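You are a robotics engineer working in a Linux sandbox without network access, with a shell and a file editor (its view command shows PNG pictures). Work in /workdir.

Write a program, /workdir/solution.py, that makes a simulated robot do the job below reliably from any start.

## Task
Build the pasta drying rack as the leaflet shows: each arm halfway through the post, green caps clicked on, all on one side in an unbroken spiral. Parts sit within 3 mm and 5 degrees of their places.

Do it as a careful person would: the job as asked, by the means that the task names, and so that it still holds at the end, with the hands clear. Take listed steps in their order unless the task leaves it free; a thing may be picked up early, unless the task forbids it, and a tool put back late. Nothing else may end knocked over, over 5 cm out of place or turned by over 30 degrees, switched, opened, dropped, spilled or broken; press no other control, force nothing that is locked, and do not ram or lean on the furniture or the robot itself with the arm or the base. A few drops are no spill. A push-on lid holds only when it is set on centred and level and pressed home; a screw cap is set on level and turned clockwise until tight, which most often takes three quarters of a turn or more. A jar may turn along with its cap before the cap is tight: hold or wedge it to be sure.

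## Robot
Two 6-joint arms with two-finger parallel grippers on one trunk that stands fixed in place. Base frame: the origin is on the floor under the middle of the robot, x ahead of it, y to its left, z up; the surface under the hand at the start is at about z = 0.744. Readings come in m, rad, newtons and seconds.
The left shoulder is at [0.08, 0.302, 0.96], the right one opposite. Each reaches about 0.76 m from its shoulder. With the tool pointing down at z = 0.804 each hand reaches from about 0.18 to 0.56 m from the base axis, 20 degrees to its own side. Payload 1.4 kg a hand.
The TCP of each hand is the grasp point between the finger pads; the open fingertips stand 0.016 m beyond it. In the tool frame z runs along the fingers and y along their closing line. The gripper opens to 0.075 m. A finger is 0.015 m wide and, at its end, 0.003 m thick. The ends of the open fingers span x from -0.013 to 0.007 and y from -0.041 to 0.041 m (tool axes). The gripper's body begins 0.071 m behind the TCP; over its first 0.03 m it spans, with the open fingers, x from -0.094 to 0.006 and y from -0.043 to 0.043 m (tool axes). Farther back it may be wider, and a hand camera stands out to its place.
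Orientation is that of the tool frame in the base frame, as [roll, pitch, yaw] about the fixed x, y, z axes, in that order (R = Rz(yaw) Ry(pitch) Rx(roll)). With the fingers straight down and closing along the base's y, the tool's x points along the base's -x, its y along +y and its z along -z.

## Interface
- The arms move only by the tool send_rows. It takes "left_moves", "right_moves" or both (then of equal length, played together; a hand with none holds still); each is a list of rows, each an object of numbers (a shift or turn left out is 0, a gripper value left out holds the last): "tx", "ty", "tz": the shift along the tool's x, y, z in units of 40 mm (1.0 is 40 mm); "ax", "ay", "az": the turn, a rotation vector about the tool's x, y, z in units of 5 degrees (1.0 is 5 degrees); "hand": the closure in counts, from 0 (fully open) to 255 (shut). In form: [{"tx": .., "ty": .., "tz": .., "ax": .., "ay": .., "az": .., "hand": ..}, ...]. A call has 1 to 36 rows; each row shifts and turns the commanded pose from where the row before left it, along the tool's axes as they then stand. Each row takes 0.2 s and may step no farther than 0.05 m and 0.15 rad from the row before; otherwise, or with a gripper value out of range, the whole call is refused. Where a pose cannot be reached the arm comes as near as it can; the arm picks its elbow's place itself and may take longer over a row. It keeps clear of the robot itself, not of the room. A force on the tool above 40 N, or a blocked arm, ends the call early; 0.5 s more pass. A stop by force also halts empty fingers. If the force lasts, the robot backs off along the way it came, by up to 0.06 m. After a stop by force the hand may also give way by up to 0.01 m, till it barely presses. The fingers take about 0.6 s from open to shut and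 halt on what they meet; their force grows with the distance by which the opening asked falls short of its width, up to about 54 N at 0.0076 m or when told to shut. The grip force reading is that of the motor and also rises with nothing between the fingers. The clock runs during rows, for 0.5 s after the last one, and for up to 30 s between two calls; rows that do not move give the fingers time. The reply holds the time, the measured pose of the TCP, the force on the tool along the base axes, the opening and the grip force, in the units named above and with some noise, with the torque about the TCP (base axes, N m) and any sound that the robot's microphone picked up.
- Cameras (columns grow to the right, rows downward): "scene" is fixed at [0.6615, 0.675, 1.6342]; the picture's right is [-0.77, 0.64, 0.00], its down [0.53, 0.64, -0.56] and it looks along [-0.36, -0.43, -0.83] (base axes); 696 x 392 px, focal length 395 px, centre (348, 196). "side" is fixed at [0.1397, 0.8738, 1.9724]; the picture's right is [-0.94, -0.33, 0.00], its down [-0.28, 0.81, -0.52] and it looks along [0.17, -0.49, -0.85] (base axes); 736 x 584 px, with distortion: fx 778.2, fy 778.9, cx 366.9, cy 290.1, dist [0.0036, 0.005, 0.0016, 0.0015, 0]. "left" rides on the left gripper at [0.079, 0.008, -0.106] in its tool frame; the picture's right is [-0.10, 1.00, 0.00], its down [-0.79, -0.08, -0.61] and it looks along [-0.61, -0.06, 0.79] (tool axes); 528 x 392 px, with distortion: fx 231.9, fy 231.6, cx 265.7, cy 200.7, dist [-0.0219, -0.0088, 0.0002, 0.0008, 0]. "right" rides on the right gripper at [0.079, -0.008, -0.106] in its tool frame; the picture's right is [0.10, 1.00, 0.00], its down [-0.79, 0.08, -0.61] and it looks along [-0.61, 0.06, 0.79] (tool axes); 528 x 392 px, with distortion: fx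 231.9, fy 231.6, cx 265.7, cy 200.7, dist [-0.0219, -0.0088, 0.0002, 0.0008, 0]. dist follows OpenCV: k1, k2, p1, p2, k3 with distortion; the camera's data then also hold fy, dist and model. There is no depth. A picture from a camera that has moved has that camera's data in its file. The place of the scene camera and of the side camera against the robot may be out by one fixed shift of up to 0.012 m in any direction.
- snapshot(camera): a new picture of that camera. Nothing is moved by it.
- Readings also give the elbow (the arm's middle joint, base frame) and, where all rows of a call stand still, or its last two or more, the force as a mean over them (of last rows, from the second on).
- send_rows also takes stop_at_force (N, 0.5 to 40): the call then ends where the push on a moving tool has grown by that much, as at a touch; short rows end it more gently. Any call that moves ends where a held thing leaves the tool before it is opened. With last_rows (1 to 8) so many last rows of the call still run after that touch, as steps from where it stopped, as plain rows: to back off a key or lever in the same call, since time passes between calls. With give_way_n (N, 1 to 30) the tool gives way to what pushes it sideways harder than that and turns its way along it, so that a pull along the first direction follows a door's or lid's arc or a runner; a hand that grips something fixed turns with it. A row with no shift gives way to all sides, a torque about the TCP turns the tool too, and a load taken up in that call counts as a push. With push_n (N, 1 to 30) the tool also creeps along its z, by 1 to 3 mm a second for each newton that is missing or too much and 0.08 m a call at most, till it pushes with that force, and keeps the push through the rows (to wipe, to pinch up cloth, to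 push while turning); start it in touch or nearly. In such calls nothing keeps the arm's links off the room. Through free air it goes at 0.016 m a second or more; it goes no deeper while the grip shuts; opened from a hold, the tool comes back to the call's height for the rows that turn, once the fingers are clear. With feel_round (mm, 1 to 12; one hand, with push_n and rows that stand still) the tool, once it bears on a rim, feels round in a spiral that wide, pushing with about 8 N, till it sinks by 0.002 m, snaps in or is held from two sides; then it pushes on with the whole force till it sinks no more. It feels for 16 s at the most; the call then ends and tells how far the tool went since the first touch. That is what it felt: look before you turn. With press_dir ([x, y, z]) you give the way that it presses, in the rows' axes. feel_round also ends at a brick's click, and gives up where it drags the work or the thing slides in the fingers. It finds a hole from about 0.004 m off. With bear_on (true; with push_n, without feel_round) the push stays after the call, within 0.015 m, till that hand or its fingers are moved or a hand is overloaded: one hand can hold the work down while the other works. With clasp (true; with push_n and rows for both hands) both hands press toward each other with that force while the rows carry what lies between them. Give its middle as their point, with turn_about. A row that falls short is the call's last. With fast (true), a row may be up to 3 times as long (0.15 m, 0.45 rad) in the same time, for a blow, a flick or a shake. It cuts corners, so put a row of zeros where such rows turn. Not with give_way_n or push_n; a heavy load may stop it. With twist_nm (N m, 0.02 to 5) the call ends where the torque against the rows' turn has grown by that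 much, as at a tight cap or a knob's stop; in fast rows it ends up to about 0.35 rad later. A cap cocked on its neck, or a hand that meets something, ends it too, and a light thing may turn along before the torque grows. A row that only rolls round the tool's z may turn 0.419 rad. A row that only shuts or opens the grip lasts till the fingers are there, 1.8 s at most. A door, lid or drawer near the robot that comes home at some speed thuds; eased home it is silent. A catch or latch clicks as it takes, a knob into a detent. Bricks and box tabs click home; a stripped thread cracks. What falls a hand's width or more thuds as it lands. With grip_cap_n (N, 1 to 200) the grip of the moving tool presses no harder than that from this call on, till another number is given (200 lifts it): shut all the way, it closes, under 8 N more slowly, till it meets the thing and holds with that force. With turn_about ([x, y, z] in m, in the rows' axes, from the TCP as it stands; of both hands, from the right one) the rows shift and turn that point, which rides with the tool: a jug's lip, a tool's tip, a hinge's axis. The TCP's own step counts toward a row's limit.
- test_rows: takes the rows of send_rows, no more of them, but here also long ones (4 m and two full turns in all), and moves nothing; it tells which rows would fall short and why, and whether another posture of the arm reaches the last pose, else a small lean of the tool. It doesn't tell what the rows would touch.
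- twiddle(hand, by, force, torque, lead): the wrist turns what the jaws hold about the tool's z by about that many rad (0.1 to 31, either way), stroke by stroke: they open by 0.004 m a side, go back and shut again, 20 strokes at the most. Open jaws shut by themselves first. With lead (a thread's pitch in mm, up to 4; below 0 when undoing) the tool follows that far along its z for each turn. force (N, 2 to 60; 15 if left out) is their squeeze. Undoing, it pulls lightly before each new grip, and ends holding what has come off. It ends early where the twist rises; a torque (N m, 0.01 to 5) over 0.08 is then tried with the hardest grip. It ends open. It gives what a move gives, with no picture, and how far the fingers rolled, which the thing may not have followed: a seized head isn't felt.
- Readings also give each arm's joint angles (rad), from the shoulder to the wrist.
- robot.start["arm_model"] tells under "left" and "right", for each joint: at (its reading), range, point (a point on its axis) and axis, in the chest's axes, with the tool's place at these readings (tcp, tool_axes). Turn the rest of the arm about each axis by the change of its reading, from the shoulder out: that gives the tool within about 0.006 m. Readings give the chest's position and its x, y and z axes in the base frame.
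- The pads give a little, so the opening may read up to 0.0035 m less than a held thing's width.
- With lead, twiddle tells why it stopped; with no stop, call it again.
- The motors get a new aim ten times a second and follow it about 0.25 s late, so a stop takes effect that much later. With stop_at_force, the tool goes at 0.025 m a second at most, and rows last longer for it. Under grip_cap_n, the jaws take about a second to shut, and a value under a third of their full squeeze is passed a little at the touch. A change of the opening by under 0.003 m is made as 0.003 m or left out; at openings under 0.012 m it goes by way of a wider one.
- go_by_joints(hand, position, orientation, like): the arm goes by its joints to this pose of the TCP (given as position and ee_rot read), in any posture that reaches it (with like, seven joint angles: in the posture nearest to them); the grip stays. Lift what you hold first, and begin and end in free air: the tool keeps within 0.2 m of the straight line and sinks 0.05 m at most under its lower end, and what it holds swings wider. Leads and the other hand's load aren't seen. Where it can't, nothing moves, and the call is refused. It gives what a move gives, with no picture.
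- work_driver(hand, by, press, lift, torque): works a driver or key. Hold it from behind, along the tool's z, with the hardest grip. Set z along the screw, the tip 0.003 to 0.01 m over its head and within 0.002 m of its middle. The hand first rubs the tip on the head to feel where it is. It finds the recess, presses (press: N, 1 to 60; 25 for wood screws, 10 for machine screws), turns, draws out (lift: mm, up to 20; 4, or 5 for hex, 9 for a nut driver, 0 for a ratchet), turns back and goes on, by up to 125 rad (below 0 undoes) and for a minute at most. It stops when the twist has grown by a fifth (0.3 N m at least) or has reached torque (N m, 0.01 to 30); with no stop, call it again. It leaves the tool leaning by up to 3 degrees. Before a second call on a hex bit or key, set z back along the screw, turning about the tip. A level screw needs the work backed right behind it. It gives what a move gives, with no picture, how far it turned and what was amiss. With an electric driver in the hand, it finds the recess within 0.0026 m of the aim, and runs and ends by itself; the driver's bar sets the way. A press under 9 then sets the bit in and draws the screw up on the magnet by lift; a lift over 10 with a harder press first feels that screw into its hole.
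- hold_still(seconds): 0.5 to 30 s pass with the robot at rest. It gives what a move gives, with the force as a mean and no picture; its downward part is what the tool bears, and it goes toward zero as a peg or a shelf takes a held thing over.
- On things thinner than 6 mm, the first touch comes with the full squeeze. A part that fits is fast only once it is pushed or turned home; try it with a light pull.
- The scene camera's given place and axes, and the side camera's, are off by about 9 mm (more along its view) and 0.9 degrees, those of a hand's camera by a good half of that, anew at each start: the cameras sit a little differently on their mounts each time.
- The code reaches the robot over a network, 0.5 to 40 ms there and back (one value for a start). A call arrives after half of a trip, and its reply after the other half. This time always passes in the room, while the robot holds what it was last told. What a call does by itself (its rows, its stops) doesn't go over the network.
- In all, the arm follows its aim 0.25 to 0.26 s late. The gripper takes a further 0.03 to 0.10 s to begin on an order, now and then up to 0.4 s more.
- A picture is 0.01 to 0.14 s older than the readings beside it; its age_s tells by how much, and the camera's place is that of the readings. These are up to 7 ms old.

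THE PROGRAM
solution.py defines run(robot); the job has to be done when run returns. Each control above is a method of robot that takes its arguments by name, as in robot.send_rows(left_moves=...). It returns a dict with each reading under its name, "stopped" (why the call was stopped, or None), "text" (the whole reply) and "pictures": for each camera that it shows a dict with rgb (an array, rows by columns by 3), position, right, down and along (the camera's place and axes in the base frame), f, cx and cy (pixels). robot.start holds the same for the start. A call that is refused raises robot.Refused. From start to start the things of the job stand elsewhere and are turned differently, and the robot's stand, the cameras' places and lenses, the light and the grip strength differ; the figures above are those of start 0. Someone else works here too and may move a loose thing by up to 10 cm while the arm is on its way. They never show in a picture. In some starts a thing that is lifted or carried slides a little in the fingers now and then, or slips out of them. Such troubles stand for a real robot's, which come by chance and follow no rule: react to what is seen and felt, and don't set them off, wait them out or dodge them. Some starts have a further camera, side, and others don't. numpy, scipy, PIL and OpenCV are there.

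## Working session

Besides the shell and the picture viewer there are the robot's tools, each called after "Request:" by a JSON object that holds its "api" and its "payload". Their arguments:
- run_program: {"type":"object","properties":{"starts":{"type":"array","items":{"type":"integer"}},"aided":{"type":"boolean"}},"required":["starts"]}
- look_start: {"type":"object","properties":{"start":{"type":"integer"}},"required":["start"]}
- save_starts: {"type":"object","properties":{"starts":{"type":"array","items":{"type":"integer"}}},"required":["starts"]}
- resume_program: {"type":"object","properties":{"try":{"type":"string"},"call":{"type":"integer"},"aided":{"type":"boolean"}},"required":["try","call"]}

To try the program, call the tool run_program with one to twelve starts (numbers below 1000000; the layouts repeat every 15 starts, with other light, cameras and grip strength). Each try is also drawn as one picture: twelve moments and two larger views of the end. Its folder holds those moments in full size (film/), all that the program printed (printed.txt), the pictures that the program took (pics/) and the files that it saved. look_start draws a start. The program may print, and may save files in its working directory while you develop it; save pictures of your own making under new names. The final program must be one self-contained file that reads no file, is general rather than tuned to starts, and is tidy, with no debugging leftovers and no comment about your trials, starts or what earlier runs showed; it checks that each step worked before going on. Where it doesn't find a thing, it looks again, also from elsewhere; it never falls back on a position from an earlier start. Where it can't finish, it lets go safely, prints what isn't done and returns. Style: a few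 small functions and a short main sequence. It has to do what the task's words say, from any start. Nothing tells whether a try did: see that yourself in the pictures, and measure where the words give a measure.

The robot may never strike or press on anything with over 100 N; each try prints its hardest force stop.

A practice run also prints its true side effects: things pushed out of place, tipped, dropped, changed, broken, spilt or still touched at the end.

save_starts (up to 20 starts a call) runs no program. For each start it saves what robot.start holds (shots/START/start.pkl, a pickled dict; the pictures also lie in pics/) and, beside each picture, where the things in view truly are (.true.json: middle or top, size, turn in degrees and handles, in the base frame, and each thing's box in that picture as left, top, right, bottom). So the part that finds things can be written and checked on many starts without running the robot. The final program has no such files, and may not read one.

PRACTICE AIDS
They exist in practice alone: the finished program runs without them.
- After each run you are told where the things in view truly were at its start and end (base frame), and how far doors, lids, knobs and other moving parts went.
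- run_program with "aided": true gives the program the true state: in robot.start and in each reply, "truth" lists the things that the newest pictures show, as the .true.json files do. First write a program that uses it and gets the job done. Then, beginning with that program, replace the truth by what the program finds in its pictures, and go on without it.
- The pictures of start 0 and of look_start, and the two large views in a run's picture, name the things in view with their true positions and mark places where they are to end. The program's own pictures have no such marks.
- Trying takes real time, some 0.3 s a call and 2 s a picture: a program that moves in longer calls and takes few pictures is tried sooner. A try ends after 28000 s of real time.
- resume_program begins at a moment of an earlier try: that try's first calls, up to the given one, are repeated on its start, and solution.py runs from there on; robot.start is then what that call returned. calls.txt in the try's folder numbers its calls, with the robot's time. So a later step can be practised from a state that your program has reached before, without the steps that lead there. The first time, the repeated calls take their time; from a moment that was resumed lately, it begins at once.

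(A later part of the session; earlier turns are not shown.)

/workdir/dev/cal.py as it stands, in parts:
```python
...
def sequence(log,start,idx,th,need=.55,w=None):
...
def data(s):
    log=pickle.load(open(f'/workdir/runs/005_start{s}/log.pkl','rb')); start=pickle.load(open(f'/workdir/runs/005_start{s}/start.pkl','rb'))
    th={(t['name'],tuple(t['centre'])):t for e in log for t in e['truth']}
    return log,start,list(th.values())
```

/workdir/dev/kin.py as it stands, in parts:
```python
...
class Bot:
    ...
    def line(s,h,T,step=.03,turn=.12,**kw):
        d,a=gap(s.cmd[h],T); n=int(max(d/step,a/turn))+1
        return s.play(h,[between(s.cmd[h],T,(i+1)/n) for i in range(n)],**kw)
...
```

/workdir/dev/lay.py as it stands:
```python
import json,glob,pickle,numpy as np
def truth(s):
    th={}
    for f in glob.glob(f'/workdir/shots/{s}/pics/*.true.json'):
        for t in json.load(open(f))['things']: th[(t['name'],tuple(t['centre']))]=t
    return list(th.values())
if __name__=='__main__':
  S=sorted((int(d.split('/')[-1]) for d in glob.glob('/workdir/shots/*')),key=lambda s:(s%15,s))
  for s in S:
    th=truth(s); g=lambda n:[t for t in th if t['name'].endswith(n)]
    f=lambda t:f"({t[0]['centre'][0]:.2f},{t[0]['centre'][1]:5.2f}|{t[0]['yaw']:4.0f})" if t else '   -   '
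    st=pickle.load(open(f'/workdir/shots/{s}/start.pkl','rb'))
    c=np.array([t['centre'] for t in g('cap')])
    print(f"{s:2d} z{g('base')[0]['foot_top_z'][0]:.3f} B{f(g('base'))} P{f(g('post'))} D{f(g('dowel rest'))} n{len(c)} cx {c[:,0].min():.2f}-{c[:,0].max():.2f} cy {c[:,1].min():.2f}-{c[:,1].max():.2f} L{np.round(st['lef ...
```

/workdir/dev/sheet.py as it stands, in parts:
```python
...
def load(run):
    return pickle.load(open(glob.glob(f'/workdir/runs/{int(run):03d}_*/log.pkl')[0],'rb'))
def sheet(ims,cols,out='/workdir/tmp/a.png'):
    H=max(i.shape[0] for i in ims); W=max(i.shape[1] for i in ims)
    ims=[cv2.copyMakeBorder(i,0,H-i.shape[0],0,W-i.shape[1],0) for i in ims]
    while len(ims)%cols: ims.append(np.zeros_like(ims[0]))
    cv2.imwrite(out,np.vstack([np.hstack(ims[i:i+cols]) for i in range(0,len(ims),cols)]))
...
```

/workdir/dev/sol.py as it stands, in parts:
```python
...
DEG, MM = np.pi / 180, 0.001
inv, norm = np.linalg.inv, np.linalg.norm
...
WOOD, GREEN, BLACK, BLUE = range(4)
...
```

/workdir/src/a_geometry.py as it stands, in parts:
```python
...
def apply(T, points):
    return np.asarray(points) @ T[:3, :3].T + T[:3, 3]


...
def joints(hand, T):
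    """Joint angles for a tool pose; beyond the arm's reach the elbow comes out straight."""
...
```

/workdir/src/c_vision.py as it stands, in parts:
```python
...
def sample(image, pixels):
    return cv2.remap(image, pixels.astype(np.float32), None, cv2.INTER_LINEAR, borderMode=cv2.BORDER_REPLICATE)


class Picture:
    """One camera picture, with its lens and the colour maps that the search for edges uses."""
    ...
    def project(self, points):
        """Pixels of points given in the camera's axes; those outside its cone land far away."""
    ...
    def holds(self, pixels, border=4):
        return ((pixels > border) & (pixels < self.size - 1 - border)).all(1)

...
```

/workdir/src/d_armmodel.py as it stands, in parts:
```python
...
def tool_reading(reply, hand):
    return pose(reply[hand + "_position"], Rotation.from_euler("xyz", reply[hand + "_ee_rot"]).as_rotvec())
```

View /workdir/tmp/a.png

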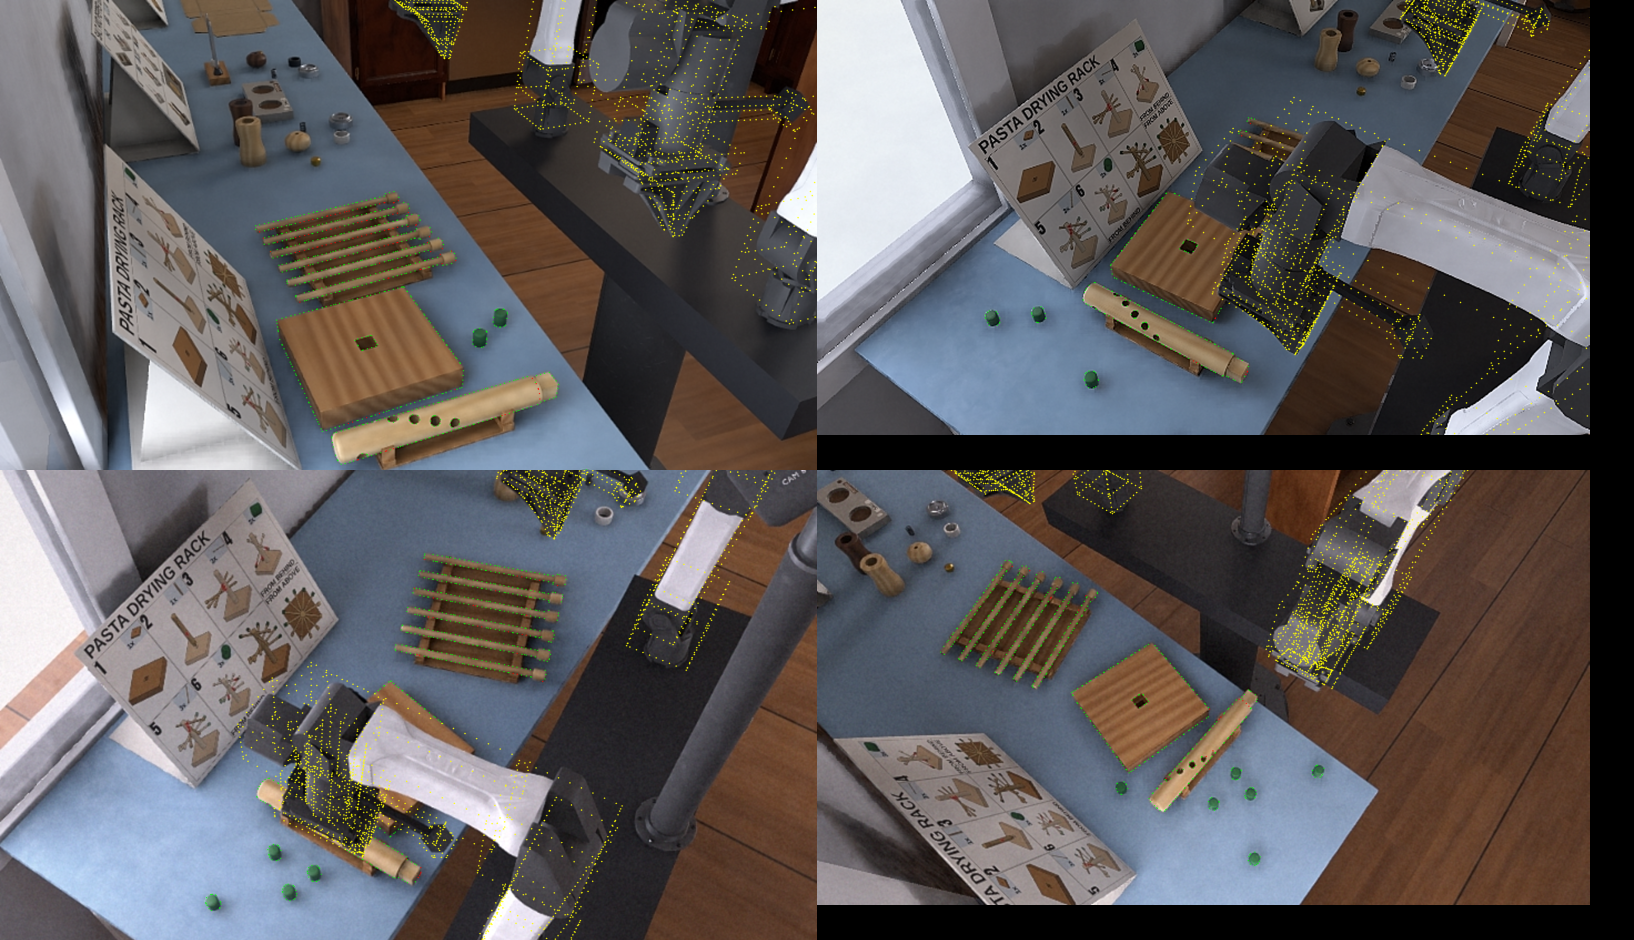

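```bash
cd /workdir/dev && cat > t5.py <<'E'
from cal import *
import cal
ims=[]; cal.VERB=False
for s,I in ((5,(16,18)),(15,(11,)),(4,(7,))):
    log,start,th=data(s); w,l,pics=sequence(log,start,[4,5,0,2,*range(6,20)],th)
    for i in I: ims.append(cv2.resize(pics[i].draw[:800],None,fx=.6,fy=.6,interpolation=cv2.INTER_AREA)); print({k:v for k,v in log[i]['pic'].items() if k in('age_s','f','fy','cx','cy','dist')})
sheet(ims,2)
E
python3 t5.py
```

```text
{'f': 231.9, 'cx': 265.7, 'cy': 200.7, 'fy': 231.6, 'dist': array([-0.02, -0.01,  0.  ,  0.  ,  0.  ]), 'age_s': 0.044}
{'f': 231.9, 'cx': 265.7, 'cy': 200.7, 'fy': 231.6, 'dist': array([-0.02, -0.01,  0.  ,  0.  ,  0.  ]), 'age_s': 0.026}
{'f': 231.9, 'cx': 265.7, 'cy': 200.7, 'fy': 231.6, 'dist': array([-0.02, -0.01,  0.  ,  0.  ,  0.  ]), 'age_s': 0.042}
{'f': 231.9, 'cx': 265.7, 'cy': 200.7, 'fy': 231.6, 'dist': array([-0.02, -0.01,  0.  ,  0.  ,  0.  ]), 'age_s': 0.036}
```

View /workdir/tmp/a.png

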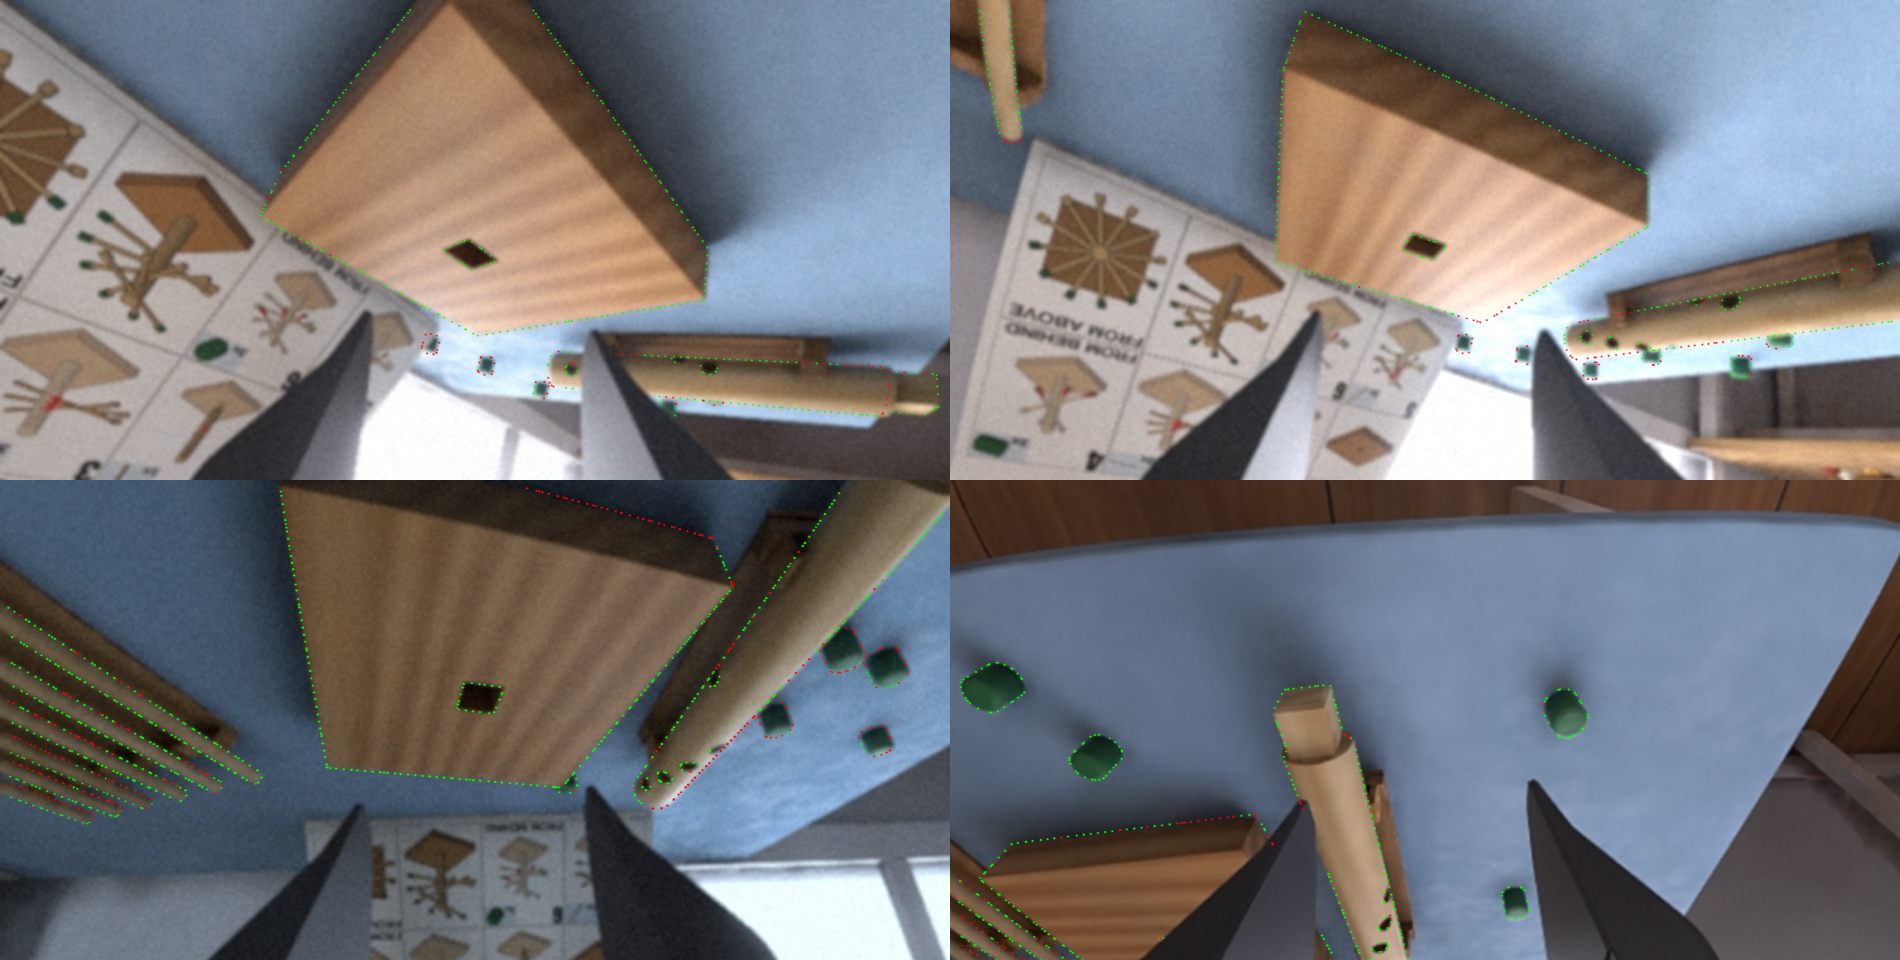

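```bash
cd /workdir/dev && cat > t6.py <<'E'
from cal import *
import cal,collections
cal.VERB=False
S=collections.defaultdict(list)
def tr(w,p,names,o,miss,sh):
    if hasattr(p,'done'): return
    p.done=1; im=cv2.GaussianBlur(p.rgb,(0,0),.9)
    for m in(WOOD,GREEN):
        k=o.materials==m
        if k.any():
            S[m].append(sample(im,(o.pixels-2.5*o.normals)[k][None])[0])
            if m==GREEN: S[2].append(sample(im,(o.pixels+5*o.normals)[k][None])[0])
    if p.camera[:4] in('left','righ'): S[3].append(im[330:380:8,200:330:8].reshape(-1,3))
sol.TRACE=tr
for s in (4,12,5,15,2,13):
    log,start,th=data(s); sequence(log,start,[4,5,0,2,*range(6,20)],th,need=.4)
im=np.full((520,1040,3),255,np.uint8)
for m,col in((0,(0,120,220)),(1,(0,160,0)),(2,(255,80,0)),(3,(0,0,0))):
    v=np.vstack(S[m]); v=v[np.random.permutation(len(v))[:7000]]; r,g,b=v.T; L=v.mean(1)+10
    for x,y in zip((r-b)/L,(g-(r+b)/2)/L): cv2.circle(im,(int(520+x*600),int(420-y*600)),1,col,-1)
for t in np.arange(-.8,.81,.1):
    cv2.line(im,(int(520+t*600),0),(int(520+t*600),520),(200,200,200)); cv2.line(im,(0,int(420-t*600)),(1040,int(420-t*600)),(200,200,200)); cv2.putText(im,f'{t:.1f}',(int(510+t*600),515),0,.35,0); cv2.putText(im,f'{t:.1f}',(0,int(420-t*600)),0,.35,0)
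cv2.imwrite('../tmp/a.png',im)
E
python3 t6.py
```

```text
(no output)
```

View /workdir/tmp/a.png

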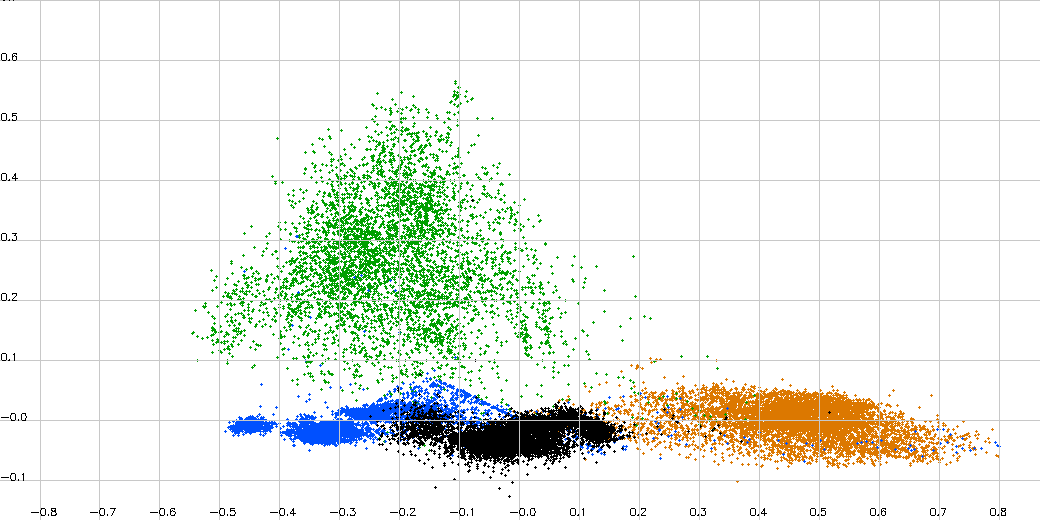

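```bash
cd /workdir/dev && cat > t6.py <<'E'
from cal import *
import glob
from lay import truth
A=[]
for s in (4,12,5,15,2,13):
    log,start,th=data(s)
    for h in HANDS:
        prev=joints(h,tool_reading(start,h))
        for e in log:
            c=joints(h,e['cmd'][h]); q=joints(h,tool_reading(e['r'],h))
            if abs(c-prev).max()>.02:
                q2=joints(h,Picture(h,e['pic']).given_pose@inv(inv(tool_reading(start,h))@Picture(h,start['pictures'][h]).given_pose)) if e['cam']==h else q
                A.append(np.r_[c-prev,c-q,c-q2]/DEG)
            prev=c
A=np.array(A)
for j in range(6):
    print(j,[(sg,A[k,6+j].mean().round(2).item(),A[k,6+j].std().round(2).item(),A[k,12+j].mean().round(2).item()) for sg in(1,-1) for k in[A[:,j]*sg>2]])
R=[]
for d in sorted(glob.glob('../shots/*'))[::2]:
    st=pickle.load(open(d+'/start.pkl','rb')); b=[t for t in truth(int(d.split('/')[-1])) if t['name'].endswith('base')][0]
    for c,p in st['pictures'].items():
        im=cv2.blur(p['rgb'].astype(np.float32),(7,7)); warm=(im[...,0]-im[...,2])/(im.mean(2)+10)
        P=Picture(c,p); px=P.project(apply(inv(P.given_pose),b['centre']+np.random.uniform(-.06,.06,(100,3))*[1,1,0])); px=px[P.holds(px)]
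        R.append((c,np.percentile(warm,5),np.percentile(sample(warm,px[None]),80) if len(px)>50 else np.nan,np.median(warm[330:380,200:330])))
for c in('left','right','scene','side'):
    v=np.array([r[1:] for r in R if r[0]==c]); k=v[:,1]>.25
    print(c,np.percentile(v[:,0],[0,10,50,90,100]),'wood',v[k,1].mean().round(2),v[k,1].std().round(3),(v[k,1]-v[k,0]).std().round(3),'grey',v[:,2].std().round(3),(v[:,2]-v[:,0]).mean().round(3),(v[:,2]-v[:,0]).std().round(3))
E
python3 t6.py
```

```text
0 [(1, 0.23, 0.28, 0.22), (-1, -0.28, 0.67, -0.26)]
1 [(1, 0.69, 1.41, 0.65), (-1, -0.35, 0.22, -0.35)]
2 [(1, 0.28, 0.33, 0.28), (-1, -0.76, 1.93, -0.7)]
3 [(1, 0.54, 1.15, 0.48), (-1, -0.23, 0.34, -0.25)]
4 [(1, 0.24, 0.17, 0.28), (-1, -0.35, 0.55, -0.35)]
5 [(1, 1.65, 7.21, 1.61), (-1, -0.27, 0.2, -0.27)]
left [-0.5  -0.37 -0.3  -0.22 -0.2 ] wood 0.67 0.088 0.065 grey 0.068 0.307 0.026
right [-0.44 -0.38 -0.3  -0.22 -0.09] wood 0.49 0.122 0.115 grey 0.072 0.296 0.02
scene [-0.42 -0.39 -0.33 -0.25 -0.21] wood 0.69 0.062 0.046 grey 0.149 0.095 0.142
side [-0.44 -0.4  -0.31 -0.24 -0.18] wood 0.64 0.107 0.113 grey 0.26 0.296 0.258
```

```bash
cd /workdir/dev && grep -h -A1 -E '#|STOP' ../runs/005*/out.txt | cut -c1-260 | head -12; cat > t6.py <<'E'
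from cal import *
A=[]
for s in (4,12,5,15,2,13):
    log,start,th=data(s)
    for h in HANDS:
        prev=joints(h,tool_reading(start,h))
        for i,e in enumerate(log):
            c=joints(h,e['cmd'][h]); q=joints(h,tool_reading(e['r'],h))
            if abs(c-prev).max()>.02:
                if abs(c-q).max()>1.5*DEG: print(s,i,h,c/DEG,(c-q)/DEG); break
                q2=joints(h,Picture(h,e['pic']).given_pose@inv(inv(tool_reading(start,h))@Picture(h,start['pictures'][h]).given_pose)) if e['cam']==h else q
                A.append(np.r_[c-prev,c-q,c-q2,s*DEG]/DEG)
            prev=c
A=np.array(A)
for j in range(6):
    print(j,[(sg,A[k,6+j].mean().round(2).item(),A[k,6+j].std().round(2).item(),A[k,12+j].mean().round(2).item()) for sg in(1,-1) for k in[A[:,j]*sg>2]],np.array([np.median((A[:,6+j]*np.sign(A[:,j]))[(abs(A[:,j])>2)&(A[:,-1].round()==s)]) for s in(4,12,5,15,2,13)]))
E
python3 t6.py
```

```text
   # ['right hand out of reach, approached as far as the arm can: row 6 (row 6: the arm would meet the other arm; short by 0.008 m and 0.105 rad)']
base right 35.8 [0.3501 0.1647 0.9094] err [ 7.  -6.  -0.1] [-2.   0.5  5.2] F [-1.0, -3.3, -0.6] [0.03, -0.03, 0.01] w 0.075 0.1
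   # ['right hand out of reach, approached as far as the arm can: row 1 (row 1: the arm would meet the other arm; short by 0.006 m and 0.105 rad)']
base right 36.5 [0.3504 0.1656 0.9091] err [-28.6 -27.4  15.7] [-22.  -12.4  39. ] F [-2.3, -2.9, -0.3] [-0.01, 0.02, 0.04] w 0.075 0.1
   # ["right hand out of reach, approached as far as the arm can: row 3 (row 3: the arm can't take that pose from this posture; short by 0.006 m and 0.0 rad)"]
12 9 left [-29.21  51.51 -37.76  42.17 -10.11 -12.27] [ 0.03  1.28 -2.14  1.5  -0.04  0.21]
15 13 right [  0.    25.87 -22.77  74.9    0.     0.  ] [-0.06  1.2  -1.51  0.35  0.06  0.15]
2 19 right [ 45.16  40.94 -23.47  45.4  -19.3    3.76] [ 0.15 -0.19 -1.53  1.24 -0.19 -0.1 ]
13 18 right [ 64.59  44.97 -26.97  40.1  -24.74  23.48] [ 1.43  0.55 -0.73  0.62 -3.18  6.28]
0 [(1, 0.21, 0.21, 0.19), (-1, -0.14, 0.19, -0.12)] [0.07 0.2  0.15 0.17 0.25 0.27]
1 [(1, 0.42, 0.21, 0.4), (-1, -0.34, 0.2, -0.35)] [0.35 0.43 0.45 0.34 0.36 0.47]
2 [(1, 0.26, 0.3, 0.27), (-1, -0.4, 0.39, -0.36)] [0.33 0.32 0.44 0.17 0.29 0.4 ]
3 [(1, 0.3, 0.31, 0.26), (-1, -0.24, 0.34, -0.27)] [0.22 0.24 0.35 0.11 0.37 0.23]
4 [(1, 0.22, 0.17, 0.25), (-1, -0.26, 0.18, -0.25)] [0.2  0.15 0.26 0.2  0.36 0.22]
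5 [(1, 0.3, 0.2, 0.27), (-1, -0.28, 0.21, -0.27)] [0.17 0.44 0.17 0.38 0.46 0.25]
```

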